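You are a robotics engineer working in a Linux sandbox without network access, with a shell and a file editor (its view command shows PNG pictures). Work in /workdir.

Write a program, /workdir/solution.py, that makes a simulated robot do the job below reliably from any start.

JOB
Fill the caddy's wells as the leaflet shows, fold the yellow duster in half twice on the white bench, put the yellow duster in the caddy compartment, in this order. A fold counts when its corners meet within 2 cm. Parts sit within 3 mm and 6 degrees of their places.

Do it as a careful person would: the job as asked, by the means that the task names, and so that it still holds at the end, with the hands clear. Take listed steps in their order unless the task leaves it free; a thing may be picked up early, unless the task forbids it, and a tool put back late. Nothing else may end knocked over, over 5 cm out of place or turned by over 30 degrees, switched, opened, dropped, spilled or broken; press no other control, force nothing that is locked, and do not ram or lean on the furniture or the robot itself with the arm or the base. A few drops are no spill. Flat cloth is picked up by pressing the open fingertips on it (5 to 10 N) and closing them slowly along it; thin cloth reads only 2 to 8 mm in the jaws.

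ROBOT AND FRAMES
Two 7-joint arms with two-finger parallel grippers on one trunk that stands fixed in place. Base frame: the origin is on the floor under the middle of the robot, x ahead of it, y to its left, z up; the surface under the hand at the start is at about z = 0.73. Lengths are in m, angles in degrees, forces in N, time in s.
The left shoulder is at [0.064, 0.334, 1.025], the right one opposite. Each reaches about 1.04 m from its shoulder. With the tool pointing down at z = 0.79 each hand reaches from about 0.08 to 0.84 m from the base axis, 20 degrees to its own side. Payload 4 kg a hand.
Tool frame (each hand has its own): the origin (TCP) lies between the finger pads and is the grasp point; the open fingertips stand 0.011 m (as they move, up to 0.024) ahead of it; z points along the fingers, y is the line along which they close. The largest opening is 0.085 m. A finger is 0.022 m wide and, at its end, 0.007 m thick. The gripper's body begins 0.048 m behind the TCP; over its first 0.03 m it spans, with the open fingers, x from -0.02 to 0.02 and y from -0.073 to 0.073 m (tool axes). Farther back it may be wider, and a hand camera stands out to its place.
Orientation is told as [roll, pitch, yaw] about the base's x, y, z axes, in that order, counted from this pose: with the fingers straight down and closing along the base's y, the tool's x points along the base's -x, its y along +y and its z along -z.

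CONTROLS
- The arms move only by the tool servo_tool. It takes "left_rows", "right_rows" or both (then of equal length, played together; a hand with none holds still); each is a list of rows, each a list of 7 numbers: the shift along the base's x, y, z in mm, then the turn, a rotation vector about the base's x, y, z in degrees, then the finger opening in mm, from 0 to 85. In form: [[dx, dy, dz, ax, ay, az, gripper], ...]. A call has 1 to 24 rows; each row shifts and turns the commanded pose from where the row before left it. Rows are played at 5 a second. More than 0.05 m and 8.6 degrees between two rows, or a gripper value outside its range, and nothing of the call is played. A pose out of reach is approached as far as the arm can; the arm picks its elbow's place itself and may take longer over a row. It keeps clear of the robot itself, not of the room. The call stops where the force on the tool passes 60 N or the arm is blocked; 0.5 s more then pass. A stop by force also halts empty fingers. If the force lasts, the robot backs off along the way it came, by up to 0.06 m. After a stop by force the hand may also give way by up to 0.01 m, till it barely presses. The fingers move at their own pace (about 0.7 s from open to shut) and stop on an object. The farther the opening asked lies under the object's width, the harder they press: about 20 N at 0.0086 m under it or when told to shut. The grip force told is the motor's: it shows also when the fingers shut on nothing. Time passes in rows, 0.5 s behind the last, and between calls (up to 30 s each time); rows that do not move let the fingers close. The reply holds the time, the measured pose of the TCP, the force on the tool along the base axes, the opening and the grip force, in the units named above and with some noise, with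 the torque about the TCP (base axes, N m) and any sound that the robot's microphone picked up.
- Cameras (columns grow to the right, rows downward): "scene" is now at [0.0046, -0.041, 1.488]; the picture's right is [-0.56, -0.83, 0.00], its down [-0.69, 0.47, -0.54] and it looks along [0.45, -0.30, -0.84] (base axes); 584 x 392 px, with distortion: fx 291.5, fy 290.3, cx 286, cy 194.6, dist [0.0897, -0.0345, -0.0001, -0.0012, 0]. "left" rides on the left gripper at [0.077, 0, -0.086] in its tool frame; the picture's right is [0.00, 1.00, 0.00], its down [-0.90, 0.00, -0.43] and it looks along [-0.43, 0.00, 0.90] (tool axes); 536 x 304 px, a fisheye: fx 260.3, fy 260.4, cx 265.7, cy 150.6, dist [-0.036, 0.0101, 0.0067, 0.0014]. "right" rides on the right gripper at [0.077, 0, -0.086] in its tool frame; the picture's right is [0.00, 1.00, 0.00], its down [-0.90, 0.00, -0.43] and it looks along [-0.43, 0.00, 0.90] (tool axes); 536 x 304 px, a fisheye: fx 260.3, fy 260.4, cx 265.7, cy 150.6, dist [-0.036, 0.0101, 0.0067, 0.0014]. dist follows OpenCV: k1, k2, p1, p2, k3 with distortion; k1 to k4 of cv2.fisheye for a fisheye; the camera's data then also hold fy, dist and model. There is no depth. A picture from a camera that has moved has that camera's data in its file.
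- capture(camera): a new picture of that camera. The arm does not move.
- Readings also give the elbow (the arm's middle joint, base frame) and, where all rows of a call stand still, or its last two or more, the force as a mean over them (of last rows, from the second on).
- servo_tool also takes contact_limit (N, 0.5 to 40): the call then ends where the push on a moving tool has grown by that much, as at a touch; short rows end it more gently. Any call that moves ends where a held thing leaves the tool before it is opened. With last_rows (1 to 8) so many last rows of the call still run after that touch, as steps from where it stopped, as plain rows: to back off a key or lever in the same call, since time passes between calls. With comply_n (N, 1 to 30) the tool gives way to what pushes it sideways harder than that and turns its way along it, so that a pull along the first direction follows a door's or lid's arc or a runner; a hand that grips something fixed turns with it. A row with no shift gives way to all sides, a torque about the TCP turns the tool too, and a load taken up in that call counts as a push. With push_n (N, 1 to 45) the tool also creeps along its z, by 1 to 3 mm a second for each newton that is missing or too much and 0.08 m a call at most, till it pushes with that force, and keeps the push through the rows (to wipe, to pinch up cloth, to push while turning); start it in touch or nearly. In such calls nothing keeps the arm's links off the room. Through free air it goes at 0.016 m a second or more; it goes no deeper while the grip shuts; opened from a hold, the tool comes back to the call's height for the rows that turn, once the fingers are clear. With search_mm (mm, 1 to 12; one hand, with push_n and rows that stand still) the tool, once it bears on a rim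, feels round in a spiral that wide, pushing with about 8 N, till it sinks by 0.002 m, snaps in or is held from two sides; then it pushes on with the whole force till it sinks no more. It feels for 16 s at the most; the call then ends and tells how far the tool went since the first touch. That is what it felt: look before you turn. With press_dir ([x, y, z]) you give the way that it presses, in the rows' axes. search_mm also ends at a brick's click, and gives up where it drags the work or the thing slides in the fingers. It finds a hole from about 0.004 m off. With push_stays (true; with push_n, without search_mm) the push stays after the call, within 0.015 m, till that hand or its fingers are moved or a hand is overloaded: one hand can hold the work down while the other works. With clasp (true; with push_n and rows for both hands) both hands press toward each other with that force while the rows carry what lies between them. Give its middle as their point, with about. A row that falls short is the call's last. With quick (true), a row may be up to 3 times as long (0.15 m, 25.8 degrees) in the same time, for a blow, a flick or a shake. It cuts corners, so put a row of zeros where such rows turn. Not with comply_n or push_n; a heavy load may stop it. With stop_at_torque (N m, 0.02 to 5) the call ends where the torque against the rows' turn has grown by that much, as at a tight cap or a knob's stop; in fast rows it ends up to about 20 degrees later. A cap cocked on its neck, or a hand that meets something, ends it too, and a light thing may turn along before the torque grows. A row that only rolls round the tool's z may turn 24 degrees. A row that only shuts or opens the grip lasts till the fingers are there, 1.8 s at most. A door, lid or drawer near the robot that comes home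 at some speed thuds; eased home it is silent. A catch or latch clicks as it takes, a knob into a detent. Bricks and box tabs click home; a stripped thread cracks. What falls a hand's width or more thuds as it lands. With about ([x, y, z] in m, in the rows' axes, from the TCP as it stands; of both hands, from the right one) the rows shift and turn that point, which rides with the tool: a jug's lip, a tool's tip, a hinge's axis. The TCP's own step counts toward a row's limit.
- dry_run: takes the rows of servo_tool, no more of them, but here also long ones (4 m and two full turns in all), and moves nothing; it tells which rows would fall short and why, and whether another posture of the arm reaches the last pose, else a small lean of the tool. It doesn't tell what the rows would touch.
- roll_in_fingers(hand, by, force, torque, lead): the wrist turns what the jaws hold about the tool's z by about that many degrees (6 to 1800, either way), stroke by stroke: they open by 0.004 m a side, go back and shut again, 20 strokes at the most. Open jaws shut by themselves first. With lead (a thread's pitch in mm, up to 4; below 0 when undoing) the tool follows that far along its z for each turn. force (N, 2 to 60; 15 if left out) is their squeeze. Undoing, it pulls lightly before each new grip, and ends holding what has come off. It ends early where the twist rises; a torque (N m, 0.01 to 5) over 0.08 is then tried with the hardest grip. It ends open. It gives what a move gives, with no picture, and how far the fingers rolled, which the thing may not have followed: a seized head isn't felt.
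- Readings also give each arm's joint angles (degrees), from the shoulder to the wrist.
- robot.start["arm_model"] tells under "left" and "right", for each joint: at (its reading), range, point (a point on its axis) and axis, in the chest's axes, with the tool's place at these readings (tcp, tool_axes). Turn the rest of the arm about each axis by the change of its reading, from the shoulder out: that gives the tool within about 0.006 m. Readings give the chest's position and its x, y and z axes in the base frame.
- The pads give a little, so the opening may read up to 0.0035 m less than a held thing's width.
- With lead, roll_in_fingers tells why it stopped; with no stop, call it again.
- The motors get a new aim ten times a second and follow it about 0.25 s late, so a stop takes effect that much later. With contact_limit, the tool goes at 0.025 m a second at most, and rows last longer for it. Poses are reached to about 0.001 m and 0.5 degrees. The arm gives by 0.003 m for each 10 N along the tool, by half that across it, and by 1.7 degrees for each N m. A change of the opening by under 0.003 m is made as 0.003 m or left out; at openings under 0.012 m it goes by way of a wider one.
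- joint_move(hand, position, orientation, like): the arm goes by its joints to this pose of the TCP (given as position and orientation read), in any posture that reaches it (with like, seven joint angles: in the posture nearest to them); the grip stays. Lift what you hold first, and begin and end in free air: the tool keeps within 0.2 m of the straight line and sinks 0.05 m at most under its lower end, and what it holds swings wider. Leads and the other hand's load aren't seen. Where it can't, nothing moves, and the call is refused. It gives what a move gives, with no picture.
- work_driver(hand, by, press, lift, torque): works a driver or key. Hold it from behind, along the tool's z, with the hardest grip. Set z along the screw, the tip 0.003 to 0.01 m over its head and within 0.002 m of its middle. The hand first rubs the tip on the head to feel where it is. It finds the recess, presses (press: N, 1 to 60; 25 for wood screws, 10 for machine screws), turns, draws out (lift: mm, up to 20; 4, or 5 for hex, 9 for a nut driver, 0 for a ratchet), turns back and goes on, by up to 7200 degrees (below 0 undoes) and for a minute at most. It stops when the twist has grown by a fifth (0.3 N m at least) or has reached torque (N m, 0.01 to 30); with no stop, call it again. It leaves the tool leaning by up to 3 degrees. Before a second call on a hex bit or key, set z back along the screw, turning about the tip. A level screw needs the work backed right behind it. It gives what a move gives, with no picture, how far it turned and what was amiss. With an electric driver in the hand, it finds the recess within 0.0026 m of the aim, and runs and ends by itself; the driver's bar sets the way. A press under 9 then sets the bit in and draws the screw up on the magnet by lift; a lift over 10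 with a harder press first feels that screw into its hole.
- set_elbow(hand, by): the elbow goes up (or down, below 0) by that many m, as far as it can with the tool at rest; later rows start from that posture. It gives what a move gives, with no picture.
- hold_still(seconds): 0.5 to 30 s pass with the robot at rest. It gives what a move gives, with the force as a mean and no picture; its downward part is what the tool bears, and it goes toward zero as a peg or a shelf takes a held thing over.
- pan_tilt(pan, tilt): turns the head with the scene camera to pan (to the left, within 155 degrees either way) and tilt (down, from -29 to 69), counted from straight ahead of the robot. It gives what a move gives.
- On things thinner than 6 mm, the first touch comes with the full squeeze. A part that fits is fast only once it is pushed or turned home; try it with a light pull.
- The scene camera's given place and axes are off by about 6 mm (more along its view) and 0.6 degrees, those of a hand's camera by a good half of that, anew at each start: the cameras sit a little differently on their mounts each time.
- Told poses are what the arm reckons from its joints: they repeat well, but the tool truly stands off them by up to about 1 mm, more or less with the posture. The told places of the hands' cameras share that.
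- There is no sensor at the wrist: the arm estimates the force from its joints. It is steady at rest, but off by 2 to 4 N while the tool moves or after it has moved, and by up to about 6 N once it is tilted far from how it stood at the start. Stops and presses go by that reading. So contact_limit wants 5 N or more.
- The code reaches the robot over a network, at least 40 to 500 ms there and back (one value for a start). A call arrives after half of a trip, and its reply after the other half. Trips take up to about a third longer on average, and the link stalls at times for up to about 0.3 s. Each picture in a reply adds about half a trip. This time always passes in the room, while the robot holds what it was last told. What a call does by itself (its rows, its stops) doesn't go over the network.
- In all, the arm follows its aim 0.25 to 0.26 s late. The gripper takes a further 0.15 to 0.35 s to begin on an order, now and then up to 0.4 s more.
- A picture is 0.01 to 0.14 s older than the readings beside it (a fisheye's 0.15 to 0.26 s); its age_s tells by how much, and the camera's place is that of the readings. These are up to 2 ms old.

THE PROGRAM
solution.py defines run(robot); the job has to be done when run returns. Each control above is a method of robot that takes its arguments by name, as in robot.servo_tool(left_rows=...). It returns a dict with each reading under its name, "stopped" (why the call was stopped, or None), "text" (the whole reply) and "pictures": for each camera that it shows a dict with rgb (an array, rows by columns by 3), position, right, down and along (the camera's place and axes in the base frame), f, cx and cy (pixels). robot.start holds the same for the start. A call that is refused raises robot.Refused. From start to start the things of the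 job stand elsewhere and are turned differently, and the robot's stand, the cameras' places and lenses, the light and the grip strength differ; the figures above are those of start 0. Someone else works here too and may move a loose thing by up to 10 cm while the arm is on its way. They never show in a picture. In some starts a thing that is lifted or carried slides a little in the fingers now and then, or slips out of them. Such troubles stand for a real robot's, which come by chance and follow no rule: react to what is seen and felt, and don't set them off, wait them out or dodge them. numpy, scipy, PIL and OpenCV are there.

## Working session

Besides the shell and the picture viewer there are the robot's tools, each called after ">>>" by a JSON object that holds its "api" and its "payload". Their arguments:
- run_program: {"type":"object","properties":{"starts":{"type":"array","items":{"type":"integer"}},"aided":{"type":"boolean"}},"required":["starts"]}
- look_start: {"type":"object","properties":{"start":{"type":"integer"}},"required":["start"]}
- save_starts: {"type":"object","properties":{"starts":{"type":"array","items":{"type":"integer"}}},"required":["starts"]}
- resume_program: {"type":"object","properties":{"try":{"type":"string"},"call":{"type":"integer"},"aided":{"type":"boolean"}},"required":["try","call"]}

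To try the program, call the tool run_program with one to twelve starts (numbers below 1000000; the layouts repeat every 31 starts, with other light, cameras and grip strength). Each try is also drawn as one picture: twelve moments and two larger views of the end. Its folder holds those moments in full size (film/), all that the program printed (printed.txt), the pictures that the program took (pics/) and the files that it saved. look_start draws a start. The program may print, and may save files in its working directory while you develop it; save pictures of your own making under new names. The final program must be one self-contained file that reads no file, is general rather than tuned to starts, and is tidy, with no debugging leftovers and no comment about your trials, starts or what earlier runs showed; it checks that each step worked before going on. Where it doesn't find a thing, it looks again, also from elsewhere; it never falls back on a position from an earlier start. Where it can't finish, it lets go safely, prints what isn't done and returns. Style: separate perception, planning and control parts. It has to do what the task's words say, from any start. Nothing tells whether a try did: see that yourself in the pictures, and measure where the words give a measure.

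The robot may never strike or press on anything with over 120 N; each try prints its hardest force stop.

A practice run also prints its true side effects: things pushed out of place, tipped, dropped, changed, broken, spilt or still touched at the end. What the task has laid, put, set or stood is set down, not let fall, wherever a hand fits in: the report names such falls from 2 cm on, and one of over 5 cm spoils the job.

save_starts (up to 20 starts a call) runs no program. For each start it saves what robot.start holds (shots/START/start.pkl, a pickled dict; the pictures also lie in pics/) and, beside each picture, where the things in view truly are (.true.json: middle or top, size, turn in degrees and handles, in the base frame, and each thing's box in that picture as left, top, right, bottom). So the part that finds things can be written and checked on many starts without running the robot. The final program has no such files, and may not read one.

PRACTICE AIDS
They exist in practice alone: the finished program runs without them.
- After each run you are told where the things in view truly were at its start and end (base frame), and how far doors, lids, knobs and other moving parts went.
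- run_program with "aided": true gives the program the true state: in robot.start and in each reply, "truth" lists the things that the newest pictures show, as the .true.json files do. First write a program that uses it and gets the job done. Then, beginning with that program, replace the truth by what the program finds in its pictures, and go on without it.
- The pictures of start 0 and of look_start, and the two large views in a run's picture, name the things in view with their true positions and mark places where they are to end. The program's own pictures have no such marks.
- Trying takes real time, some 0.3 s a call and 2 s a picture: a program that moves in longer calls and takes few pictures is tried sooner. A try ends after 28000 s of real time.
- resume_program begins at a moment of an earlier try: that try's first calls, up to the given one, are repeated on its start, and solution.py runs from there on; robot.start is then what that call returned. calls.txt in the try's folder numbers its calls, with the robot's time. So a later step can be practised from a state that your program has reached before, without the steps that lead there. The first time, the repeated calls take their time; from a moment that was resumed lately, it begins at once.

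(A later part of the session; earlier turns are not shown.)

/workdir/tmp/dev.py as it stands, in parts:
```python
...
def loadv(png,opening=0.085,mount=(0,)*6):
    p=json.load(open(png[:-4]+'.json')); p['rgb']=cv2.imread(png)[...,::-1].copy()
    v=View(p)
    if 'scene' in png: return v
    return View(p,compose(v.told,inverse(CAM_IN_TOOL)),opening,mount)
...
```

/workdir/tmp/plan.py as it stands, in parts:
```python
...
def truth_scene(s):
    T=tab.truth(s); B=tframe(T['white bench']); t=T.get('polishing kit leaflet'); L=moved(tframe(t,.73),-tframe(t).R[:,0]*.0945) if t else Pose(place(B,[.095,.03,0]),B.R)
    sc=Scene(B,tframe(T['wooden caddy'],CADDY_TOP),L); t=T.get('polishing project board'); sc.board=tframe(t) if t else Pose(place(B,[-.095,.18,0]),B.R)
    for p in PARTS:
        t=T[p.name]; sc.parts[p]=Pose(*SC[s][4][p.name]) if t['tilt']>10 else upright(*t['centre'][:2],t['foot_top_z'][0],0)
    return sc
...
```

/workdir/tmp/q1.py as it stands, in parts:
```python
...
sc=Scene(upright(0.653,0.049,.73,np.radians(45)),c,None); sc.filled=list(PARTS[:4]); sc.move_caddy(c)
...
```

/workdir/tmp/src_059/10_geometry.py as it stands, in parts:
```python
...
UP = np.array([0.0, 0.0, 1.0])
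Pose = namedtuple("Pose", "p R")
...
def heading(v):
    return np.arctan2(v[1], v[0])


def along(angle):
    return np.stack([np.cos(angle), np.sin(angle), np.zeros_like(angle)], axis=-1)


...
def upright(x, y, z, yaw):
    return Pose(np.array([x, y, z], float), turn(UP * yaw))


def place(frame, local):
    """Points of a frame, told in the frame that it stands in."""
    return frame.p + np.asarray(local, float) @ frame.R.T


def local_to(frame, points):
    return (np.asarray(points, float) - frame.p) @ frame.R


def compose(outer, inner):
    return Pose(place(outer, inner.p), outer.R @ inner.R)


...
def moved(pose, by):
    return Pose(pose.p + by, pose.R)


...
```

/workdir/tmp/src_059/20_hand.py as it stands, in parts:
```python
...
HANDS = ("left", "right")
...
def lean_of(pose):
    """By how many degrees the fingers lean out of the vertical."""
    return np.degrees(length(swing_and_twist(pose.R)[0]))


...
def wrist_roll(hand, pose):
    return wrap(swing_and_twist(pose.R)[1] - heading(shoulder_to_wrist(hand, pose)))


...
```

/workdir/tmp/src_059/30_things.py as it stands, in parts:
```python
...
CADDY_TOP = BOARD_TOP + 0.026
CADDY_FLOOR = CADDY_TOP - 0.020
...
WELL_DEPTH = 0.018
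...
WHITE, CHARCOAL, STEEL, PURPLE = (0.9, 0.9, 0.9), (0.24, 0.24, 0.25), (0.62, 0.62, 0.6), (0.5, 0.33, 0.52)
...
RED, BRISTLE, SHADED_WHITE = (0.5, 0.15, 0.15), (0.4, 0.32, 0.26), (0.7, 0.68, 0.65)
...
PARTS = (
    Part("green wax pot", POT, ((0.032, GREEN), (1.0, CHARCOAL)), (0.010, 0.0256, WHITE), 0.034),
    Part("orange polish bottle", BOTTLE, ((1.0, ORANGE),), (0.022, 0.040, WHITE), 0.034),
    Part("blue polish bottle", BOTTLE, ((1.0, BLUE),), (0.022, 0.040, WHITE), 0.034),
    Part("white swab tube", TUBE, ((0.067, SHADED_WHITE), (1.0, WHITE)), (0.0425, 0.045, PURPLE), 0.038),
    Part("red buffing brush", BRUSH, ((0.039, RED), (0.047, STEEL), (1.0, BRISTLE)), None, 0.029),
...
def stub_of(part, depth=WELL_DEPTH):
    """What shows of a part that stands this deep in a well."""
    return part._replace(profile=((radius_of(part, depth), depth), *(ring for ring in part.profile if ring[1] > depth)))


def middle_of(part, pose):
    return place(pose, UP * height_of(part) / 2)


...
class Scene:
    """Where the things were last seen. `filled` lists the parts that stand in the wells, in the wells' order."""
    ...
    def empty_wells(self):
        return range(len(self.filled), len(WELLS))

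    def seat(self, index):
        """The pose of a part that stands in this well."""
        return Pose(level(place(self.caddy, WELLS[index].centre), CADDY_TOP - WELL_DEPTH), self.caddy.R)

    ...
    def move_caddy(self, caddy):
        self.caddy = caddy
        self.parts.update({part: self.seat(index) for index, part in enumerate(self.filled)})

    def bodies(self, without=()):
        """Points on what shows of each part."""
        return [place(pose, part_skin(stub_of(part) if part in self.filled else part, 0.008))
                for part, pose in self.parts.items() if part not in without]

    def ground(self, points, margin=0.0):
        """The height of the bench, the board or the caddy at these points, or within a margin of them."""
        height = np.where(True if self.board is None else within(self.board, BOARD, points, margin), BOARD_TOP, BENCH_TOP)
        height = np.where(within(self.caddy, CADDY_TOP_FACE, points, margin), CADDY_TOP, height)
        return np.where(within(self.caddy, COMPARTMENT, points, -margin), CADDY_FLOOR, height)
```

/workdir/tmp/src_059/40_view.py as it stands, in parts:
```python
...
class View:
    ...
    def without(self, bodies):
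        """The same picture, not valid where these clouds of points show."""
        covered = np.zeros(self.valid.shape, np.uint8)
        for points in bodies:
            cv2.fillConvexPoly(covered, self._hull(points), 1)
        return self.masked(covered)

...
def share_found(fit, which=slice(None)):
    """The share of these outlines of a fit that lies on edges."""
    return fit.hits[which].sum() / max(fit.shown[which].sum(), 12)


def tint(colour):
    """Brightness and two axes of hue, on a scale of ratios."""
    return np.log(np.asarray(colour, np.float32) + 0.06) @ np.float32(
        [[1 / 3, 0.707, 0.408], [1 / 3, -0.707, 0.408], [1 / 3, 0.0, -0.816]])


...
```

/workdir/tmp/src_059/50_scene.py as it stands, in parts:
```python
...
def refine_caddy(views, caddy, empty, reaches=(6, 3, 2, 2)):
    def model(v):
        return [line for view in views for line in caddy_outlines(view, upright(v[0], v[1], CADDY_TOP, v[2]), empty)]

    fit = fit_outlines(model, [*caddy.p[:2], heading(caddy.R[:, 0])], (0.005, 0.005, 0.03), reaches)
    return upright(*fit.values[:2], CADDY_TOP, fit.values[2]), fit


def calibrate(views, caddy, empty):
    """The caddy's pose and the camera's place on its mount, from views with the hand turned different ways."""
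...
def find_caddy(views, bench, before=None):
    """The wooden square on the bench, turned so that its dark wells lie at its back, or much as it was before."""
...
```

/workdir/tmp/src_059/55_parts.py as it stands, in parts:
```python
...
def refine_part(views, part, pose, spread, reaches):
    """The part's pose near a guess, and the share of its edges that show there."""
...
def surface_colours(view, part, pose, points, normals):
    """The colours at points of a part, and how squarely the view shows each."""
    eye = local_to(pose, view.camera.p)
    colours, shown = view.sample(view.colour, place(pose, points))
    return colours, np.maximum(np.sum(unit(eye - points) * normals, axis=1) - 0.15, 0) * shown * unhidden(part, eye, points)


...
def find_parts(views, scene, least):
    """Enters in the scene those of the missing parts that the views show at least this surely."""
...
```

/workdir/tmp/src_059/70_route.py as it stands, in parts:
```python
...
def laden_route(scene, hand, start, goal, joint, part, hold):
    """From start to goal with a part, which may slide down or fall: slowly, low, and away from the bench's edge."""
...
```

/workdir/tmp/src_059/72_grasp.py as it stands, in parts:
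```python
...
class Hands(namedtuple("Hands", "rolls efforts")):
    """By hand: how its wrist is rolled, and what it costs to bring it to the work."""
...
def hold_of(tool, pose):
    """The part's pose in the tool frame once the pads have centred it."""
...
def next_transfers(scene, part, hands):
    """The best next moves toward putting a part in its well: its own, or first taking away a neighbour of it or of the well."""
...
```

```bash
cd /workdir && cat > tmp/q2.py <<'EOF'
from dev import *
import dev
dev.log=lambda *a:None
P='runs/059_start801/pics/'
caddy=upright(0.525,0.110,CADDY_TOP,np.radians(-48+90))
V=[loadv(P+'%03d_right.png'%k) for k in (197,201,204,207)]
B=upright(0.724,0.049,.73,np.radians(45))
c,fit=calibrate(V,find_caddy(V,B) or caddy,range(1,5)); m=fit.values[4:]; print(share_found(fit),c.p,np.degrees(heading(c.R[:,0])),m)
for k in (215,233,266,393,401,404,410,428,475):
    v=loadv(P+'%03d_right.png'%k,0.085,m)
    c2,f=refine_caddy([v],find_caddy([v],B) or caddy,range(2,5)); print(k,round(share_found(f),2),c2.p,np.degrees(heading(c2.R[:,0])), 'tool in true caddy',local_to(caddy,v.tool.p)*1000)
EOF
PYTHONPATH=tmp:$PYTHONPATH python3 tmp/q2.py; grep -n "def find_parts" -A42 src/55_parts.py;  grep -n "def check_part" -A22 src/55_parts.py
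```

```text
0.9398280802292264 [0.4991 0.0791 0.765 ] 45.139572582008 [ 0.0021  0.0018 -0.0018 -0.0024 -0.0005 -0.0009]
215 0.42 [0.4662 0.1117 0.765 ] 45.348224832877875 tool in true caddy [-62.0751 -21.4849  42.1655]
233 0.88 [0.4975 0.0802 0.765 ] 45.01769667427859 tool in true caddy [-57.6084 -35.2523  98.5152]
266 0.82 [0.4987 0.0789 0.765 ] 45.1164814095137 tool in true caddy [ 38.308  -16.1712  71.2011]
393 0.9 [0.5256 0.1094 0.765 ] 42.37530328667224 tool in true caddy [-93.9827 -48.1458  45.9405]
401 0.95 [0.5243 0.1104 0.765 ] 42.331753919596 tool in true caddy [-98.5556  48.5196 154.5639]
404 0.96 [0.5241 0.11   0.765 ] 42.35632523955144 tool in true caddy [-93.3847 -50.8994 154.5808]
410 0.92 [0.5255 0.1094 0.765 ] 42.473226380537966 tool in true caddy [-95.3798 -51.1804  42.351 ]
428 0.91 [0.5259 0.1094 0.765 ] 42.41812851207421 tool in true caddy [-96.6585 -49.6688  43.6163]
475 0.95 [0.5241 0.11   0.765 ] 42.39711047352624 tool in true caddy [-93.4186 -50.9377 153.9342]
280:def find_parts(views, scene, least):
281-    """Enters in the scene those of the missing parts that the views show at least this surely."""
282-    grid = Grid(scene.bench, (-BENCH_DEPTH / 2, BENCH_DEPTH / 2), (-BENCH_WIDTH / 2, BENCH_WIDTH / 2 + 0.01), 0.003)
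283-    x, y, _ = np.moveaxis(local_to(scene.leaflet, grid.points), -1, 0)
284-    free, ground = (x < 0) | (y > LEAFLET_WIDTH / 2), scene.ground(grid.points)
285-    for part in sorted(scene.missing(), key=is_white):
286-        for body in scene.bodies():
287-            free[grid.cells(body)] = False
288-        guesses = part_guesses(views, part, grid, ground, ndimage.binary_erosion(free, iterations=2))
289-        pose, score = best_pose(views, scene, part, guesses + [moved(scene.next_seat(), UP * height) for height in (0.0, 0.008)])
290-        if score > least:
291-            scene.parts[part] = settled(scene, part, right_way_up(views, part, pose))
292-
293-
294-def refine_held(view, part, hold, spread):
295-    """A held part's pose in the tool frame near a guess, and from 0 to 1 how well it fits."""
296-    for reaches, share in (((8, 5, 3), 1.0), ((3, 2, 2), 0.5)):
297-        curves = part_edges(part, local_to(compose(view.tool, hold), view.camera.p))
298-        guess = hold
299-
300-        def model(v):
301-            frame = compose(view.tool, nudged(guess, UP * height_of(part) / 2, np.eye(3), v))
302-            return [placed_outline(view, frame, curve) for curve in curves]
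303-
304-        fit = fit_outlines(model, np.zeros(6), np.array(spread) * share, reaches)
305-        hold = nudged(guess, UP * height_of(part) / 2, np.eye(3), fit.values)
306-    return hold, share_found(fit) * colour_agreement([view], part, compose(view.tool, hold)) ** 0.25
307-
308-
309-def find_held(view, part, hold):
310-    """A held part's pose in the tool frame, and how well it fits.
311-
312-    One picture hardly tells depth and lean, so these stay as they were unless the part has clearly slid.
313-    """
314-    firm, share = refine_held(view, part, hold, (0.003, 0.001, 0.0004, 0.005, 0.005, 0.002))
315-    starts = [nudged(hold, UP * height_of(part) / 2, np.eye(3), np.array([0, 0, slide, 0, lean, 0]))
316-              for slide in (-0.007, 0.0, 0.007, 0.014, 0.021) for lean in (0.0, 0.2, -0.2)]
317-    slid, slid_share = max((refine_held(view, part, start, (0.004, 0.001, 0.004, 0.008, 0.08, 0.002)) for start in starts),
318-                           key=lambda found: found[1])
319-    apart = abs(slid.p[2] - firm.p[2]) > 0.002 or slid.R[:, 2] @ firm.R[:, 2] < np.cos(np.radians(2.5))
320-    return (slid, slid_share) if apart and slid_share > share + 0.08 else (firm, share)
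189:def check_part(views, scene, part, guess):
190-    """The guess refined on the views that show it, and from 0 to 1 how sure that is the part.
191-
192-    A single view can't tell height or lean, so these then stay as guessed. The views disagree a little,
193-    so each of them is judged by its own fit.
194-    """
195-    views = clear_views(views, place(guess, UP * height_of(part) * 0.7), scene.bodies(without=[part]))
196-    if not views:
197-        return guess, 0.0
198-    sunk = float(scene.ground(guess.p) - guess.p[2])
199-    shape = stub_of(part, min(sunk, WELL_DEPTH)) if sunk > 0.003 and guess.R[2, 2] > 0.8 else part
200-    rise, lean = (0.004, 0.03 if is_lying(guess) else 0.08) if len(views) > 1 else (0.0004, 0.004)
201-    lean = (lean, lean, 0.15 if is_lying(guess) else 1e-4)
202-    pose, _ = refine_part(views, shape, guess, (0.004, 0.004, rise, *lean), (7, 4))
203-    pose, share = refine_part(views, shape, pose, (0.002, 0.002, rise, *lean), (3, 2, 2))
204-    colour = np.sqrt(colour_agreement(views, shape, pose))
205-    if share * colour > 0.15:
206-        shares = [refine_part([view], shape, pose, (0.001, 0.001, 0.001, 0.02, 0.02, 1e-4), (4, 3, 2))[1] for view in views]
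207-        share = max(share, np.mean(np.sort(shares)[len(shares) // 4:]))
208-    return pose, share * colour
209-
210-
211-def is_seated(views, scene, part, well):
```

View /workdir/tmp/m2.png

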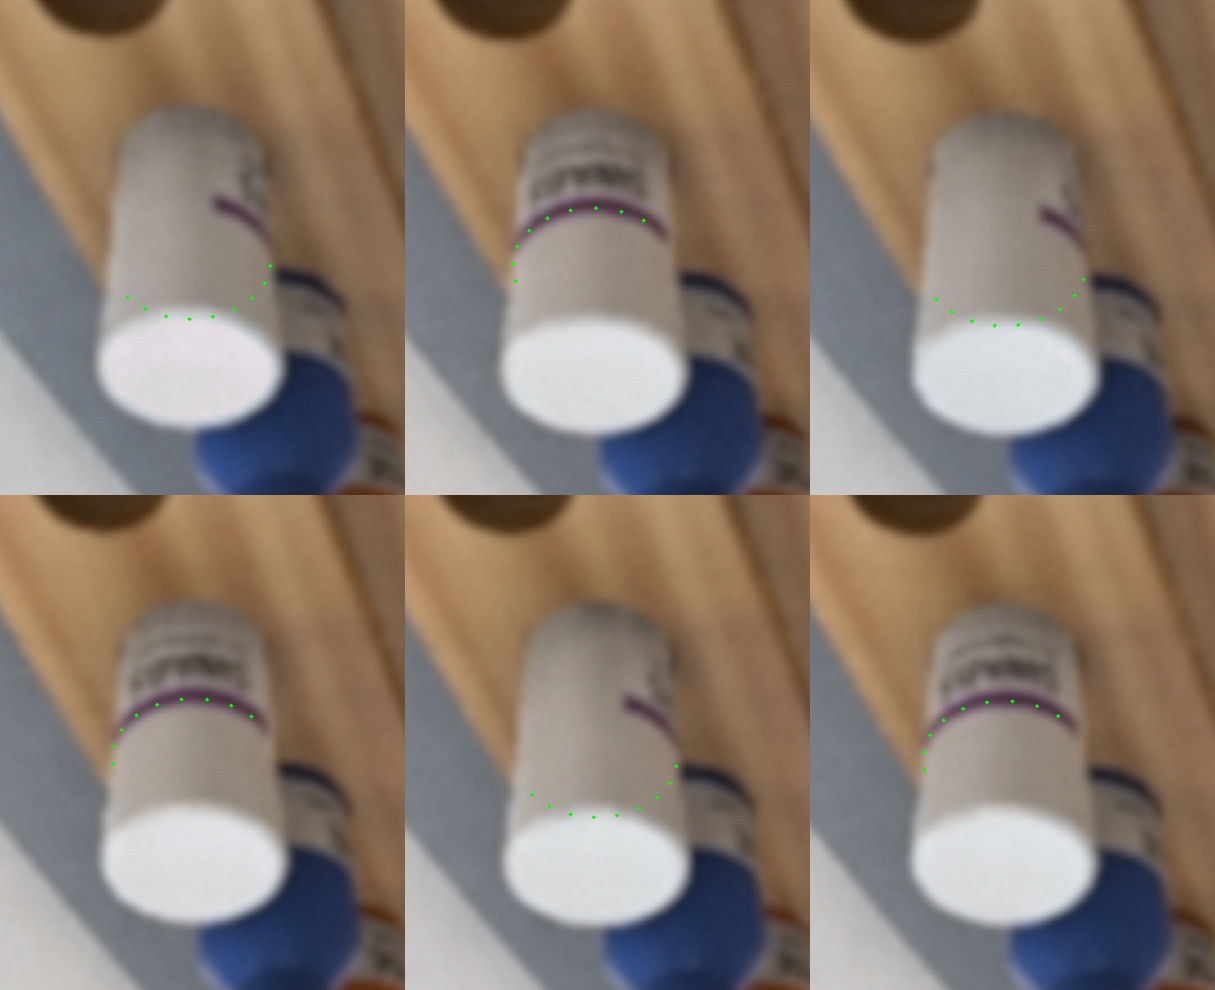

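```bash
cd /workdir && grep -n "def surface_colours" -B1 -A14 src/55_parts.py; grep -n "def tint" -A6 src/40_view.py; sed -n 153,188p src/55_parts.py;  sed -n 211,230p src/55_parts.py; sed -n 262,279p src/55_parts.py; grep -n "def hand_skin" -B2 -A32 src/20_hand.py
```

```text
57-
58:def surface_colours(view, part, pose, points, normals):
59-    """The colours at points of a part, and how squarely the view shows each."""
60-    eye = local_to(pose, view.camera.p)
61-    colours, shown = view.sample(view.colour, place(pose, points))
62-    return colours, np.maximum(np.sum(unit(eye - points) * normals, axis=1) - 0.15, 0) * shown * unhidden(part, eye, points)
63-
64-
65-def plain_heights(part):
66-    """Heights from the part's foot to its top, but for those of its label."""
67-    heights = np.linspace(part.profile[0][1] + 0.004, height_of(part) - 0.002, 14)
68-    low, high = part.label[:2] if part.label else (1.0, 1.0)
69-    return heights[(heights < low - 0.003) | (heights > high + 0.003)]
70-
71-
72-def colour_agreement(views, part, pose):
162:def tint(colour):
163-    """Brightness and two axes of hue, on a scale of ratios."""
164-    return np.log(np.asarray(colour, np.float32) + 0.06) @ np.float32(
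165-        [[1 / 3, 0.707, 0.408], [1 / 3, -0.707, 0.408], [1 / 3, 0.0, -0.816]])
166-
167-
168-def likeness(colours, reference, shade=0.35):
    return [segment(flank[0], other[0], 8), (other, forward), segment(other[-1], flank[-1], 8), (flank, -forward)]


def part_guesses(views, part, grid, ground, free):
    """Likely poses of a part, standing or lying, on the free cells of a grid."""
    radius, height = radius_of(part), height_of(part)
    if is_white(part):
        images = {WHITE: [np.clip(view.colour.min(axis=2), 0.6, 1.2) for view in views]}
        quarters = list(zip(*(np.split(column, 4) for column in circle(np.zeros(3), radius, 32))))
        standing = np.max([weakest_side(grid, grid.paint(views, images[WHITE], floor + height, 0.8), quarters)
                           - (abs(ground - floor) > 0.01) for floor in np.unique(ground)], axis=0)
    else:
        images = {colour: [likeness(view.colour, colour, 0.5) for view in views] for _, colour in part.bands}
        standing = sum(grid.match(grid.paint(views, images[colour_of(part, z)], ground + z),
                                  circle(np.zeros(3), 0.7 * radius_of(part, z), 12)[0], np.ones(12))
                       for z in np.linspace(0.1, 1.0, 5) * height)
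    guesses = [upright(*grid.points[row, column, :2], floor, 0.0) for row, column in peaks(np.where(free, standing, -9), 3, 9)
               for floor in np.unique(ground[max(row - 2, 0):row + 3, max(column - 2, 0):column + 3])]
    layer = sum(grid.paint(views, pictures, ground + radius + 0.004, np.median(pictures[0]))
                for colour, pictures in images.items() if colour != STEEL)
    yaws = np.radians(np.arange(0, 360, 15))
    lying = np.array([weakest_side(grid, layer, sides_lying(part), yaw) for yaw in yaws])
    for cell in peaks(np.where(free, lying.max(axis=0), -9), 2, 15):
        guess = lying_pose(part, grid.points[cell], yaws[np.argmax(lying[(slice(None), *cell)])], ground[cell])
        guesses += [guess, flipped(part, guess)]
    return guesses


def clear_views(views, point, bodies):
    """The views that show a point, without the bodies that stand before it."""
    def before(view):
        return [body for body in bodies if length(body - view.camera.p).min() < length(point - view.camera.p)]

    return [view.without(before(view)) for view in views_of(views, point)]


def is_seated(views, scene, part, well):
    """Whether the part stands upright in this well, right down on its floor."""
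    seat = scene.seat(well)
    views = clear_views(views, place(seat, UP * height_of(part)), scene.bodies(without=[part]))
    if not views:
        return False
    pose, share = refine_part(views, stub_of(part), seat, (0.0004, 0.0004, 0.004, 0.02, 0.02, 1e-4), (7, 4, 3, 2))
    log('SEATED',part.name,round(share,2),round((pose.p[2]-seat.p[2])*1000,1),round(colour_agreement(views, stub_of(part), pose),2))
    return share > 0.4 and abs(pose.p[2] - seat.p[2]) < 0.003 and colour_agreement(views, stub_of(part), pose) > 0.2


def right_way_up(views, part, pose):
    """The white tube looks the same from both ends but for its stripe."""
    if not is_white(part):
        return pose
    views = views_of(views, middle_of(part, pose))
    other = flipped(part, pose)
    return other if find_label(views, part, other)[1] > find_label(views, part, pose)[1] + 0.1 else pose


            middle = near + cell * (np.array(np.unravel_index(np.argmax(total), total.shape)) - play)
            found.append((total.max(), Pose(middle - R[:, 2] * height_of(part) / 2, R)))
    return [pose for _, pose in sorted(found, key=lambda option: -option[0])[:6]]


def best_pose(views, scene, part, guesses):
    """The likeliest pose of a part and how sure that is. Where no guess fits well, the part may lean near the best one."""
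    def checked(poses):
        return [check_part(views, scene, part, pose) for pose in poses if len(views_of(views, middle_of(part, pose))) > 1]

    found = checked(guesses)
    pose, score = max(found, key=lambda option: option[1], default=(None, 0.0))
    if 0.12 < score < SURE + 0.08:
        middle = middle_of(part, pose)
        found += checked(leaning_guesses(clear_views(views, middle, scene.bodies()), part, middle))
    return max((option for option in found if not overlaps(scene, part, option[0])), key=lambda option: option[1], default=(None, 0.0))


41-
42-@functools.lru_cache(maxsize=None)
43:def hand_skin(opening):
44-    """Points on the hand and the wrist, close enough together that no part fits between them."""
45-    points = [circle(UP * z, 0.048, 18)[0] for z in np.arange(-0.07, -0.37, -0.03)]
46-    for one, other in hand_links(opening):
47-        for k in range(4):
48-            for a, b in ((one[k], one[k - 1]), (other[k], other[k - 1]), (one[k], other[k]), (one[k], other[k - 1])):
49-                points.append(np.linspace(a, b, int(length(b - a) / 0.011) + 2))
50-    return np.unique(np.concatenate(points).round(4), axis=0)
51-
52-
53-def tool_frame(side, tilt=0.0):
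54-    """Fingers down with the camera toward `side`; a positive tilt (degrees) points them that way too."""
55-    x, tilt = unit(level(side)), np.radians(tilt)
56-    return np.column_stack([x * np.cos(tilt) + UP * np.sin(tilt), np.cross(x, UP),
57-                            x * np.sin(tilt) - UP * np.cos(tilt)])
58-
59-
60-def swing_and_twist(R):
61-    """The turn that leans the tool out of the vertical, and the heading of its camera."""
62-    axis = np.cross(-UP, R[:, 2])
63-    swing = unit(axis) * np.arctan2(length(axis), -R[2, 2])
64-    return swing, heading(turn(-swing) @ R[:, 0])
65-
66-
67-def lean_of(pose):
68-    """By how many degrees the fingers lean out of the vertical."""
69-    return np.degrees(length(swing_and_twist(pose.R)[0]))
70-
71-
72-def shoulder_to_wrist(hand, pose):
73-    return pose.p - WRIST_BACK * pose.R[:, 2] - SHOULDER[hand]
74-
75-
```

```bash
cd /workdir && cat >> tmp/q1.py <<'EOF'
for k in (296,313):
    v=loadv(P+'%03d_left.png'%k,0.085,m)
    c2,f=refine_caddy([v.without(sc.bodies())],c,sc.empty_wells()); sc.move_caddy(c2); seat=sc.seat(3)
    pose,_=refine_part([v],stub_of(part),seat,(0.001,0.001,0.0004,0.004,0.004,1e-4),(4,3,2,2))
    body,step=tint(SHADED_WHITE),tint(PURPLE)-tint(SHADED_WHITE); step[0]=0
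    angles=np.radians(np.arange(170,340,10)); print(k,np.degrees(angles).round())
    for h in (0.039,0.041,0.042,0.043,0.044,0.045,0.046,0.047,0.050,0.054):
        n=along(angles); col,fac=surface_colours(v,stub_of(part),pose,n*0.0132+UP*h,n)
        print(h,((tint(col)-body)@step/(step@step)).round(2),)
    print(fac.round(2))
EOF
PYTHONPATH=tmp:$PYTHONPATH python3 tmp/q1.py | tail -24; ls runs/05[5678]_*/ -d | wc -l; grep -h LABEL runs/058_start74[78]/log.txt | head -20; cat exp/dbg.py | head -60
```

```text
296 [170. 180. 190. 200. 210. 220. 230. 240. 250. 260. 270. 280. 290. 300. 310. 320. 330.]
0.039 [ 0.06  0.11  0.12  0.11  0.07  0.05  0.01 -0.02 -0.01 -0.   -0.    0.01  0.01  0.01  0.01 -0.02 -0.05]
0.041 [ 0.01  0.13  0.22  0.25  0.25  0.24  0.12 -0.    0.    0.    0.    0.02  0.01  0.02  0.01 -0.02 -0.07]
0.042 [ 0.    0.1   0.25  0.32  0.35  0.37  0.21  0.01 -0.    0.02  0.01  0.03  0.02  0.01  0.01 -0.02 -0.07]
0.043 [-0.02  0.07  0.24  0.36  0.41  0.48  0.27  0.02 -0.    0.02  0.02  0.02  0.01  0.01  0.01 -0.04 -0.08]
0.044 [-0.05  0.04  0.18  0.31  0.38  0.44  0.26  0.01 -0.01  0.01  0.01  0.01  0.01  0.01  0.01 -0.04 -0.06]
0.045 [-0.05  0.01  0.13  0.23  0.27  0.28  0.2   0.   -0.01  0.01  0.01  0.01  0.01  0.01  0.01 -0.04 -0.04]
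0.046 [-0.06 -0.01  0.06  0.14  0.16  0.15  0.13  0.   -0.    0.01  0.02  0.02  0.02  0.01  0.01 -0.04 -0.04]
0.047 [-0.05 -0.03  0.02  0.07  0.08  0.08  0.06 -0.    0.    0.01  0.02  0.02  0.01  0.02  0.01 -0.02 -0.04]
0.05 [ 0.03 -0.03 -0.04 -0.03 -0.04 -0.04 -0.02 -0.02  0.    0.01  0.02  0.01  0.02  0.02  0.01 -0.02 -0.04]
0.054 [-0.02 -0.01 -0.04 -0.05 -0.05 -0.04 -0.03  0.   -0.    0.01  0.01  0.01  0.02  0.03  0.03 -0.01  0.05]
[0.   0.04 0.15 0.26 0.35 0.42 0.48 0.51 0.52 0.51 0.47 0.41 0.33 0.24 0.13 0.01 0.  ]
313 [170. 180. 190. 200. 210. 220. 230. 240. 250. 260. 270. 280. 290. 300. 310. 320. 330.]
0.039 [-0.04  0.02  0.06  0.06  0.06  0.07  0.08  0.08  0.08  0.09  0.1   0.09  0.1   0.1   0.1   0.07  0.08]
0.041 [-0.1   0.01  0.13  0.2   0.23  0.27  0.29  0.28  0.27  0.3   0.29  0.24  0.24  0.24  0.18  0.14  0.04]
0.042 [-0.13 -0.02  0.15  0.27  0.34  0.41  0.46  0.47  0.47  0.48  0.48  0.4   0.35  0.3   0.22  0.12  0.  ]
0.043 [-0.15 -0.04  0.13  0.29  0.41  0.5   0.61  0.65  0.63  0.66  0.65  0.52  0.44  0.37  0.24  0.11 -0.02]
0.044 [-0.14 -0.07  0.08  0.25  0.35  0.42  0.54  0.53  0.55  0.61  0.58  0.48  0.45  0.34  0.2   0.06 -0.04]
0.045 [-0.11 -0.1   0.03  0.18  0.23  0.26  0.33  0.33  0.34  0.38  0.39  0.35  0.32  0.26  0.16  0.03 -0.06]
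0.046 [-0.08 -0.11 -0.01  0.1   0.11  0.12  0.16  0.15  0.16  0.19  0.22  0.21  0.2   0.19  0.11  0.   -0.08]
0.047 [-0.07 -0.09 -0.04  0.03  0.04  0.04  0.07  0.05  0.06  0.09  0.1   0.11  0.11  0.13  0.07 -0.02 -0.08]
0.05 [ 0.02 -0.06 -0.07 -0.05 -0.04 -0.05 -0.04 -0.02  0.01  0.01  0.02  0.01  0.01  0.05  0.02 -0.04 -0.04]
0.054 [-0.04 -0.01 -0.05 -0.06 -0.05 -0.04 -0.04 -0.01 -0.02  0.01 -0.   -0.    0.01  0.02  0.    0.    0.04]
[0.   0.04 0.16 0.26 0.36 0.43 0.48 0.52 0.52 0.51 0.47 0.41 0.33 0.23 0.12 0.01 0.  ]
48
 113.9 LABEL green wax pot -104 (-121, 0, [0.499, 0.15], -45.0)
 140.1 LABEL green wax pot -17 (-16, 0, [0.499, 0.15], -45.0)
 162.0 LABEL green wax pot 1 (1, 0, [0.499, 0.15], -45.0)
 200.1 LABEL orange polish bottle -160 (-157, 0, [0.499, 0.15], -45.0)
 233.2 LABEL orange polish bottle -104 (-117, 0, [0.499, 0.15], -45.0)
 260.7 LABEL orange polish bottle -14 (-14, 0, [0.499, 0.15], -45.0)
 283.7 LABEL orange polish bottle 0 (0, 0, [0.499, 0.15], -45.0)
 325.9 LABEL blue polish bottle 49 (48, 0, [0.499, 0.15], -45.0)
 350.4 LABEL blue polish bottle -2 (-1, 0, [0.499, 0.15], -45.0)
 391.5 LABEL white swab tube -25 (-26, 0, [0.499, 0.15], -45.0)
 414.4 LABEL white swab tube -1 (-1, 0, [0.499, 0.15], -45.0)
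  97.7 LABEL green wax pot -156 (-155, 0, [0.402, 0.099], -47.0)
 124.3 LABEL green wax pot 1 (2, 0, [0.402, 0.099], -47.0)
 169.5 LABEL orange polish bottle -101 (-68, 0, [0.402, 0.099], -47.0)
 193.1 LABEL orange polish bottle 1 (2, 0, [0.402, 0.099], -47.0)
 227.9 LABEL blue polish bottle -51 (-52, 0, [0.402, 0.099], -47.0)
 250.5 LABEL blue polish bottle -1 (-1, 0, [0.402, 0.099], -47.0)
 286.7 LABEL white swab tube -174 (-178, 0, [0.402, 0.099], -47.0)
 309.0 LABEL white swab tube -103 (-98, 0, [0.402, 0.099], -47.0)
 333.1 LABEL white swab tube 6 (6, 0, [0.402, 0.099], -47.0)
import os as _os, pickle as _pk, time as _time, traceback as _tb
START=int(_os.getcwd().split('start')[-1].split('_')[0]) if 'start' in _os.getcwd() else 0
_LOG=open('log.txt','w'); _RIG=[None]; TRUTH={}
def log(*a):
    with np.printoptions(precision=4,suppress=True,linewidth=220): print('%6.1f'%(_RIG[0].reply['time'] if _RIG[0] else 0),*a,file=_LOG,flush=True)
class _Spy:
    def __init__(s,r): s._r=r; s.n=0; s.last=r.start; s._t(r.start)
    def _t(s,o): TRUTH.update({t['name']:t for t in o.get('truth',[])})
    def __getattr__(s,k):
        f=getattr(s._r,k)
        if k in('start','Refused'): return f
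        def call(**a):
            s.n+=1; o=f(**a); s.last=o; s._t(o)
            if o.get('stopped'): log('STOP',s.n,k,o['stopped'][:110])
            if k=='dry_run' and any('would fall short' in x for x in o): log('DRY',s.n,o['text'][:260].replace('\n',' '))
            if 'sound' in o['text'].lower() or 'thud' in o['text'].lower(): log('SOUND',s.n,[l for l in o['text'].split('\n') if 'sound' in l.lower() or 'thud' in l.lower()])
            return o
        return call
_init=Rig.__init__
def _init2(s,r): _init(s,r); _RIG[0]=s
Rig.__init__=_init2
_view=Rig.view_of
def _view2(s,camera,picture):
    v=_view(s,camera,picture); v.tag='%03d_%s'%(s.robot.n,camera)
    import inspect
    _pk.dump(dict(pic={k:x for k,x in picture.items()},tool=None if v.tool is None else tuple(v.tool),opening=v.opening,mount=s.mount.get(camera),truth=s.robot.last.get('truth'),time=s.reply['time'],
                  by=[f.function for f in inspect.stack()[1:6]]),open('v_'+v.tag+'.pkl','wb'))
    return v
Rig.view_of=_view2
_play=Rig.play
def _play2(s,tracks,**o):
    r=_play(s,tracks,**o)
    if r and 'fell short' in r: log('SHORT',s.robot.n,[(h,s.pose[h].p,tracks[h][-1][0].p,np.round(s.reply[h+'_joint angles'])) for h in tracks],s.reply['text'][:200].replace('\n',' '))
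    return r
Rig.play=_play2
_run=globals().get('run')
def run(robot):
    try: (globals().get('run2') or _run)(_Spy(robot))
    except Exception: log('EXC',_tb.format_exc()[-700:].replace('\n',' | '))
    log('END cpu',round(_time.process_time()))
_sb=Setback.__init__
def _sb2(s,*a): _sb(s,*a); log('SETBACK',*a)
Setback.__init__=_sb2
Rig.force=lambda s,h:np.array(s.reply[h+'_ft_force'])
```

```bash
cd /workdir && cat >> tmp/q2.py <<'EOF'
print('---')
part=PARTS[2]
sc=Scene(B,caddy,Pose(place(B,[.095,.03,0]),B.R)); sc.board=upright(0.53,0.11,.734,np.radians(45)); sc.filled=list(PARTS[:2]); sc.move_caddy(caddy)
sc.parts[PARTS[3]]=upright(0.409,0.112,CADDY_FLOOR,0); sc.parts[PARTS[4]]=upright(0.572,0.351,.73,0)
for ks in ((401,404),(419,422),(437,440)):
    sc.parts.pop(part,None)
    V=[loadv(P+'%03d_right.png'%k,0.085,m) for k in ks]
    find_parts(V,sc,0.3); p=sc.parts[part]
    print(ks,local_to(caddy,middle_of(part,p))*1000,p.R[:,2]@caddy.R, 'true',local_to(caddy,np.array([0.48,0.017,0.76]))*1000)
    for t in next_transfers(sc,part,Hands({h:0 for h in HANDS},{h:0 for h in HANDS}))[:5]:
        print('  ',round(t.cost,1),t.part.name,t.to_well,t.hand,local_to(caddy,t.pick.p)*1000,t.pick.R[:,1]@caddy.R,t.pick.R[:,2]@caddy.R)
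EOF
PYTHONPATH=tmp:$PYTHONPATH python3 tmp/q2.py | sed -n '/---/,$p'; sed -n 1,41p src/20_hand.py
```

```text
---
(401, 404) [-97.6738 -38.1157  -6.7691] [ 0.012  -0.9999 -0.0072] true [-95.6707 -39.0016  -5.    ]
   20.9 blue polish bottle False left [-87.8762 -38.0625   2.2005] [ 0.012  -0.9999 -0.0072] [-0.5     0.0002 -0.866 ]
   21.0 blue polish bottle False left [-87.8762 -38.0625   2.2005] [-0.012   0.9999  0.0072] [-0.5     0.0002 -0.866 ]
   21.0 blue polish bottle False left [-88.9817 -38.0738   1.9226] [-0.012   0.9999  0.0072] [-0.7071 -0.0034 -0.7071]
   21.0 blue polish bottle False left [-83.3253 -38.0057   1.9226] [-0.012   0.9999  0.0072] [-0.7071 -0.0034 -0.7071]
   21.5 blue polish bottle False right [-93.6736 -38.1082  -1.1446] [ 0.012  -0.9999 -0.0072] [-0.0001  0.0072 -1.    ]
(419, 422) [-97.677  -37.9316  -6.1671] [ 0.0111 -0.9998 -0.0187] true [-95.6707 -39.0016  -5.    ]
   20.9 blue polish bottle False left [-87.978  -37.9879   2.6283] [ 0.0111 -0.9998 -0.0187] [-0.5001  0.0106 -0.8659]
   21.0 blue polish bottle False left [-87.978  -37.9879   2.6283] [-0.0111  0.9998  0.0187] [-0.5001  0.0106 -0.8659]
   21.0 blue polish bottle False left [-89.1567 -37.9958   2.3505] [-0.0111  0.9998  0.0187] [-0.7072  0.0053 -0.707 ]
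   21.0 blue polish bottle False left [-83.5002 -37.9329   2.3505] [-0.0111  0.9998  0.0187] [-0.7072  0.0053 -0.707 ]
   21.6 blue polish bottle False right [-93.6761 -37.9888  -0.7162] [ 0.0111 -0.9998 -0.0187] [-0.0002  0.0187 -0.9998]
(437, 440) [-97.2527 -38.2364  -7.1392] [ 0.012  -0.9999 -0.0092] true [-95.6707 -39.0016  -5.    ]
   20.9 blue polish bottle False left [-87.1972 -38.2028   2.2766] [ 0.012  -0.9999 -0.0092] [-0.5001  0.002  -0.866 ]
   21.0 blue polish bottle False left [-87.1972 -38.2028   2.2766] [-0.012   0.9999  0.0092] [-0.5001  0.002  -0.866 ]
   21.0 blue polish bottle False left [-88.1141 -38.2113   1.9987] [-0.012   0.9999  0.0092] [-0.7071 -0.0019 -0.7071]
   21.0 blue polish bottle False left [-82.4576 -38.1434   1.9987] [-0.012   0.9999  0.0092] [-0.7071 -0.0019 -0.7071]
   21.5 blue polish bottle False right [-93.2523 -38.2446  -1.0684] [ 0.012  -0.9999 -0.0092] [-0.0001  0.0092 -1.    ]
# --------------------------------------------------------------------------------------
# The robot's shape and reach
# --------------------------------------------------------------------------------------

HANDS = ("left", "right")
OTHER = {"left": "right", "right": "left"}
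SIDE = {"left": 1, "right": -1}
SHOULDER = {"left": np.array([0.06, 0.33, 1.025]), "right": np.array([0.06, -0.33, 1.025])}
ROBOT_PLATE, ROBOT_PLATE_TOP = ((-0.1, 0.17), (-0.465, 0.465)), 0.74
UPPER_ARM, FOREARM, WRIST_BACK = 0.421, 0.314, 0.31
STRETCH = (0.28, 0.703)
CLEAR_OF_CHEST = 0.2
ROLL_LIMIT = np.radians(158)
WIDE_OPEN = 0.085
FINGER_HALF_WIDTH = 0.011


def fingertip(opening):
    """How far the fingertips stand ahead of the TCP."""
    return np.sqrt(0.0575 ** 2 - (opening / 2 - 0.0057) ** 2) - 0.033


def hand_links(opening):
    """The hand as four-sided prisms in the tool frame, each as two faces of four corners."""
    y, z = opening / 2, fingertip(opening)
    swing = np.arcsin((y - 0.0057) / 0.0575)
    ky, kz = 0.0306 + 0.0317 * np.sin(swing + 1.0), -0.0835 + 0.0317 * np.cos(swing + 1.0)
    finger = [
        (0.011, [(y, z), (y + 0.007, z), (y + 0.007, z - 0.04), (y, z - 0.04)]),
        (0.008, [(y, z - 0.006), (y + 0.012, z - 0.006), (y + 0.017, z - 0.04), (y, z - 0.04)]),
        (0.014, [(y + 0.002, z - 0.038), (y + 0.029, z - 0.043), (y + 0.029, z - 0.058), (y + 0.002, z - 0.058)]),
        (0.014, [(y + 0.020, z - 0.055), (y + 0.031, z - 0.046), (ky + 0.008, kz + 0.003), (ky - 0.006, kz - 0.006)]),
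        (0.020, [(y + 0.001, z - 0.039), (y + 0.014, z - 0.042), (0.024, -0.080), (0.005, -0.074)]),
    ]
    links = [[[(x, side * v, w) for v, w in section] for x in (-half, half)]
             for half, section in finger for side in (-1, 1)]
    blocks = [((-0.038, 0.038), 0.043, -0.066), ((0.03, 0.105), 0.027, -0.06)]
    links += [[rectangle(xs, (-half, half), w) for w in (front, -0.13)] for xs, half, front in blocks]
    return np.array(links)
```

```bash
cd /workdir && awk '{printf "%s:%s:%s ", $1,$2,substr($4,1,3)} END{print ""}' runs/059_start781/calls.txt | fold -w 230 | sed -n 6,20p; cat tmp/r3.py; cat > tmp/q3.py <<'EOF'
from plan import *
import dev
for s,k in ((0,0),):
    sc=truth_scene(s); p=PARTS[k]
    P='runs/059_start775/pics/'; v=loadv(P+'071_right.png'); print(v.tool.p, np.degrees(wrist_roll('right',v.tool)), lean_of(v.tool))
    t=next_transfers(sc,p,Hands({'left':0,'right':wrist_roll('right',v.tool)},{'left':1.5,'right':0}))[0]
    hold=hold_of(t.pick,sc.parts[p]); print(t.hand,t.cost,t.pick.p,np.degrees([wrist_roll(t.hand,t.pick),wrist_roll(t.hand,t.put)]),lean_of(t.pick))
    rows=laden_route(sc,t.hand,moved(t.pick,UP*0.012),moved(t.put,UP*(WELL_DEPTH+0.022)),wrist_roll(t.hand,t.pick),p,hold)
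    for r in rows: q=compose(r,hold).p; print((local_to(sc.bench,q)*1000).round(), round((q[2]-float(sc.ground(q)))*1000), round(np.degrees(wrist_roll(t.hand,r))))
EOF
PYTHONPATH=tmp:$PYTHONPATH python3 tmp/q3.py; sed -n 112,150p src/70_route.py
```

```text
er 96:142.4:hol 97:142.7:cap 98:143.9:ser 99:147.2:ser 100:149.3:ser 101:150.5:hol 102:151.8:ser 103:157.3:ser 104:158.6:hol 105:158.8:cap 106:162.1:ser 107:163.2:ser 108:164.5:ser 109:165.7:hol 110:167.6:ser 111:168.8:hol 112:169
.1:cap 113:171.4:ser 114:175.3:ser 115:176.5:hol 116:176.8:cap 117:179.7:ser 118:180.9:hol 119:181.1:cap 120:182.9:ser 121:184.1:hol 122:184.3:cap 123:186.9:ser 124:188.2:hol 125:188.4:cap 126:190.1:ser 127:191.3:hol 128:191.6:cap
 129:195.6:ser 130:196.8:hol 131:197.1:cap 132:200.0:ser 133:201.2:hol 134:202.4:hol 135:202.6:cap 136:206.6:ser 137:207.8:hol 138:208.0:cap 139:212.1:ser 140:213.3:hol 141:213.5:cap 142:217.9:ser 143:219.1:hol 144:219.3:cap 145:2
21.1:ser 146:222.3:hol 147:222.5:cap 148:225.3:ser 149:226.5:hol 150:226.7:cap 151:228.5:ser 152:229.7:hol 153:229.9:cap 154:233.9:ser 155:235.1:hol 156:235.3:cap 157:238.2:ser 158:239.4:hol 159:239.6:cap 160:243.3:ser 161:244.5:h
ol 162:244.8:cap 163:248.3:ser 164:249.5:hol 165:249.7:cap 166:253.6:ser 167:254.8:hol 168:255.0:cap 169:256.8:ser 170:258.0:hol 171:258.2:cap 172:260.8:ser 173:262.0:hol 174:262.2:cap 175:264.0:ser 176:265.2:hol 177:265.4:cap 178
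:269.3:ser 179:270.5:hol 180:270.7:cap 181:274.3:ser 182:275.5:hol 183:275.7:cap 184:279.7:ser 185:280.9:hol 186:281.1:cap 187:284.0:ser 188:285.2:hol 189:285.5:cap 190:287.3:dry 191:287.5:dry 192:289.2:ser 193:292.1:ser 194:293.3
:hol 195:293.5:cap 196:294.8:ser 197:297.3:ser 198:299.1:ser 199:300.3:hol 200:301.6:ser 201:307.4:ser 202:308.5:ser 203:309.7:hol 204:309.9:cap 205:313.5:ser 206:314.6:ser 207:315.9:ser 208:317.1:hol 209:319.1:ser 210:320.3:hol 2
11:320.5:cap 212:322.4:ser 213:323.9:ser 214:325.1:hol 215:325.3:cap 216:330.1:ser 217:333.4:joi 218:334.6:hol 219:340.0:joi 220:341.2:hol 221:343.5:ser 222:344.7:hol 223:344.9:cap 224:348.4:ser 225:349.7:hol 226:349.9:cap 227:353
.4:ser 228:354.6:hol 229:354.8:cap 230:358.3:ser 231:359.5:hol 232:359.7:cap 233:360.6:dry 234:360.8:dry 235:362.5:ser 236:362.8:dry 237:368.3:ser 238:370.0:ser 239:371.2:hol 240:371.4:cap 241:372.7:ser 242:375.2:ser 243:377.2:ser
 244:378.4:hol 245:379.8:ser 246:384.2:ser 247:385.5:hol 248:385.7:cap 249:388.8:ser 250:389.9:ser 251:391.2:ser 252:392.4:hol 253:394.3:ser 254:395.5:hol 255:395.7:cap 256:397.6:ser 257:399.8:ser 258:401.0:hol 259:401.2:cap 260:4
02.6:dry 261:402.8:dry 262:404.5:ser 263:407.0:ser 264:408.2:hol 265:408.4:cap 266:409.7:ser 267:413.1:ser 268:414.9:ser 269:416.1:hol 270:417.4:ser 271:420.5:ser 272:421.7:hol 273:421.9:cap 274:423.6:ser 275:426.7:ser 276:427.8:s
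er 277:429.3:ser 278:430.6:hol 279:432.5:ser 280:433.7:hol 281:433.9:cap 282:435.8:ser 283:437.2:ser 284:438.4:hol 285:438.6:cap 286:440.8:ser 287:444.6:ser 288:445.8:hol 289:446.0:cap 290:447.3:ser 291:450.2:ser 292:452.0:ser 293
:453.2:hol 294:456.7:ser 295:458.2:ser 296:459.4:hol 297:461.4:ser 298:463.1:ser 299:463.4:dry 300:468.9:ser 301:470.4:ser 302:471.6:hol 303:471.8:cap 304:473.4:dry 305:473.6:dry 306:475.3:ser 307:478.0:ser 308:479.3:hol 309:479.5
:cap 310:481.4:ser 311:484.5:ser 312:485.8:hol 313:487.0:hol 314:487.2:cap 315:488.9:ser 316:490.1:hol 317:490.3:cap 318:492.2:dry 319:492.4:dry 320:494.4:ser 321:497.1:ser 322:498.3:hol 323:498.5:cap 324:499.8:ser 325:503.1:ser 3
26:505.1:ser 327:506.4:hol 328:507.7:ser 329:511.4:ser 330:512.6:hol 331:512.8:cap 332:514.5:ser 333:517.6:ser 334:518.7:ser 335:520.0:ser 336:521.2:hol 337:523.1:ser 338:524.4:hol 339:524.6:cap 340:526.5:ser 341:527.8:ser 342:529
from dev import *
import time
byname={p.name:p for p in PARTS}
def cases():
    for s,name,to_well,hand,pick,put,hold,B,C,L,board,parts,filled in pickle.load(open('tmp/transfers.pkl','rb')):
        sc=Scene(Pose(*B),Pose(*C),Pose(*L)); sc.board=Pose(*board); sc.parts={byname[n]:Pose(*v) for n,v in parts.items()}; sc.filled=[byname[n] for n in filled]
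        part=byname[name]; pick,put,hold=Pose(*pick),Pose(*put),Pose(*hold)
        yield s,sc,part,to_well,hand,moved(pick,UP*.012),moved(put,UP*(SIGHT_HEIGHT+WELL_DEPTH*to_well)),hold
if __name__=='__main__':
  H=[]; t0=time.time()
  for s,sc,part,to_well,hand,st,goal,hold in cases():
    b=Bench.__new__(Bench); b.scene=sc
    rows=b.way(hand,st,goal,wrist_roll(hand,st),0.0,(part,hold))
    if rows is None: print(s,part.name,'NONE'); continue
    pts=np.array([local_to(sc.bench,place(compose(r,hold),part_skin(part,.008))) for r in rows])
    low=pts[:,:,2].min(1); mid=pts.mean(1); edge=np.minimum(mid[:,0]+.3,.365-abs(mid[:,1]))
    skin=np.vstack([hand_skin(round(span_of(part,hold),3)),place(hold,part_skin(part,.008))])
    free=max(m for m in (0,.002,.004,.006,.008,.010,.012) if m==0 or (T:=Terrain(sc,m,m,part,WALL_PASS)) and all(T.lift(r,skin)<=0 for r in rows[2:-2]))
    H.append((low.max(),low.mean(),len(rows),edge.min(),(edge<.04).sum(),(low>.08).sum(),free))
    if low.max()>.085 or edge.min()<.025: print(s,part.name[:6],'W' if to_well else 'C',hand,'max %3.0f'%(low.max()*1000),'rows',len(rows),'edge %3.0f'%(edge.min()*1000),'(ends %3.0f %3.0f)'%(edge[0]*1000,edge[-1]*1000),(mid[0,:2]*1000).round(),(mid[-1,:2]*1000).round(),free)
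  H=np.array(H); print(len(H),'pcts of max',np.percentile(H[:,0],[10,50,75,90,95,100]).round(3),'mean h',H[:,1].mean().round(4),'rows',H[:,2].sum(),'near edge',H[:,4].sum(),'high',H[:,5].sum(),'free',np.unique(H[:,6],return_counts=True),round(time.time()-t0))
[ 0.4503 -0.033   0.8042] -117.38899099305202 0.19645805275062828
right 0.006637498102920017 [ 0.449  -0.031   0.7775] [-117.5472 -119.6912] 0.0
[-48. 346.  28.] 28 -118
[-48. 346.  43.] 43 -118
[-48. 346.  43.] 43 -118
[-48. 331.  56.] 56 -118
[-47. 316.  66.] 66 -119
[-47. 300.  70.] 61 -119
[-46. 285.  70.] 35 -119
[-46. 270.  70.] 35 -120
[-46. 270.  70.] 35 -120
[-46. 270.  57.] 22 -120

def up_and_over(hand, start, goal, crossing, step):
    """The rows of a way up, across and down; None if it would go unduly high."""
    _, poses, lifts = crossing
    if lifts.max() > 0.35:
        return None
    across = [leaned_into_reach(hand, pose.p + UP * lift, pose.R) for pose, lift in zip(poses, lifts)]
    rise = [start] + [moved(start, UP * lifts[0])] * (2 if lifts[0] > 0.002 else 0)
    fall = [moved(goal, UP * lifts[-1])] * (2 if lifts[-1] > 0.002 else 0) + [goal]
    return in_rows(rise + across[1:-1] + fall, step)


def empty_route(scene, hand, start, goal, joint, opening):
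    """From start to goal, as low and as directly as the terrain allows."""
    terrain, options = Terrain(scene, TRAVEL_MARGIN, TRAVEL_MARGIN, wall=WALL_PASS), []
    for way in crossings(terrain, hand, start, goal, hand_skin(round(opening, 3)), joint, detours(scene.bench, start.p, goal.p), ROW_SHIFT):
        options.append(way)
        if way.lifts.max() <= max(way.lifts[0], way.lifts[-1]) < 0.1:
            break
    return up_and_over(hand, start, goal, min(options, key=lambda way: way.cost), ROW_SHIFT)


def laden_route(scene, hand, start, goal, joint, part, hold):
    """From start to goal with a part, which may slide down or fall: slowly, low, and away from the bench's edge."""
    body = place(hold, part_skin(part, 0.008))
    skin = np.vstack([hand_skin(round(span_of(part, hold), 3)), body, body + [0.0, 0.0, SLIDE_ROOM]])
    terrain = min((Terrain(scene, TRAVEL_MARGIN, TRAVEL_MARGIN, part, WALL_PASS, room) for room in (None, 0.018, 0.012)),
                  key=lambda terrain: max(terrain.lift(start, skin), terrain.lift(goal, skin), 0.04))
    vias = [*detours(scene.bench, start.p, goal.p), *circle(start.p, 0.08, 8)[0], *circle(goal.p, 0.08, 8)[0]]

    def cost(way):
        x, y, _ = local_to(scene.bench, [pose.p for pose in way.poses]).T
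        inside = np.minimum(BENCH_DEPTH / 2 + x, BENCH_WIDTH / 2 - abs(y))
        return way.cost + np.sum(0.2 * way.lifts + 1.5 * np.maximum(EDGE_ROOM - inside, 0.0))

    return up_and_over(hand, start, goal, min(crossings(terrain, hand, start, goal, skin, joint, vias, LADEN_SHIFT), key=cost), LADEN_SHIFT)


def stand_by(hand, bench, bearing):
```

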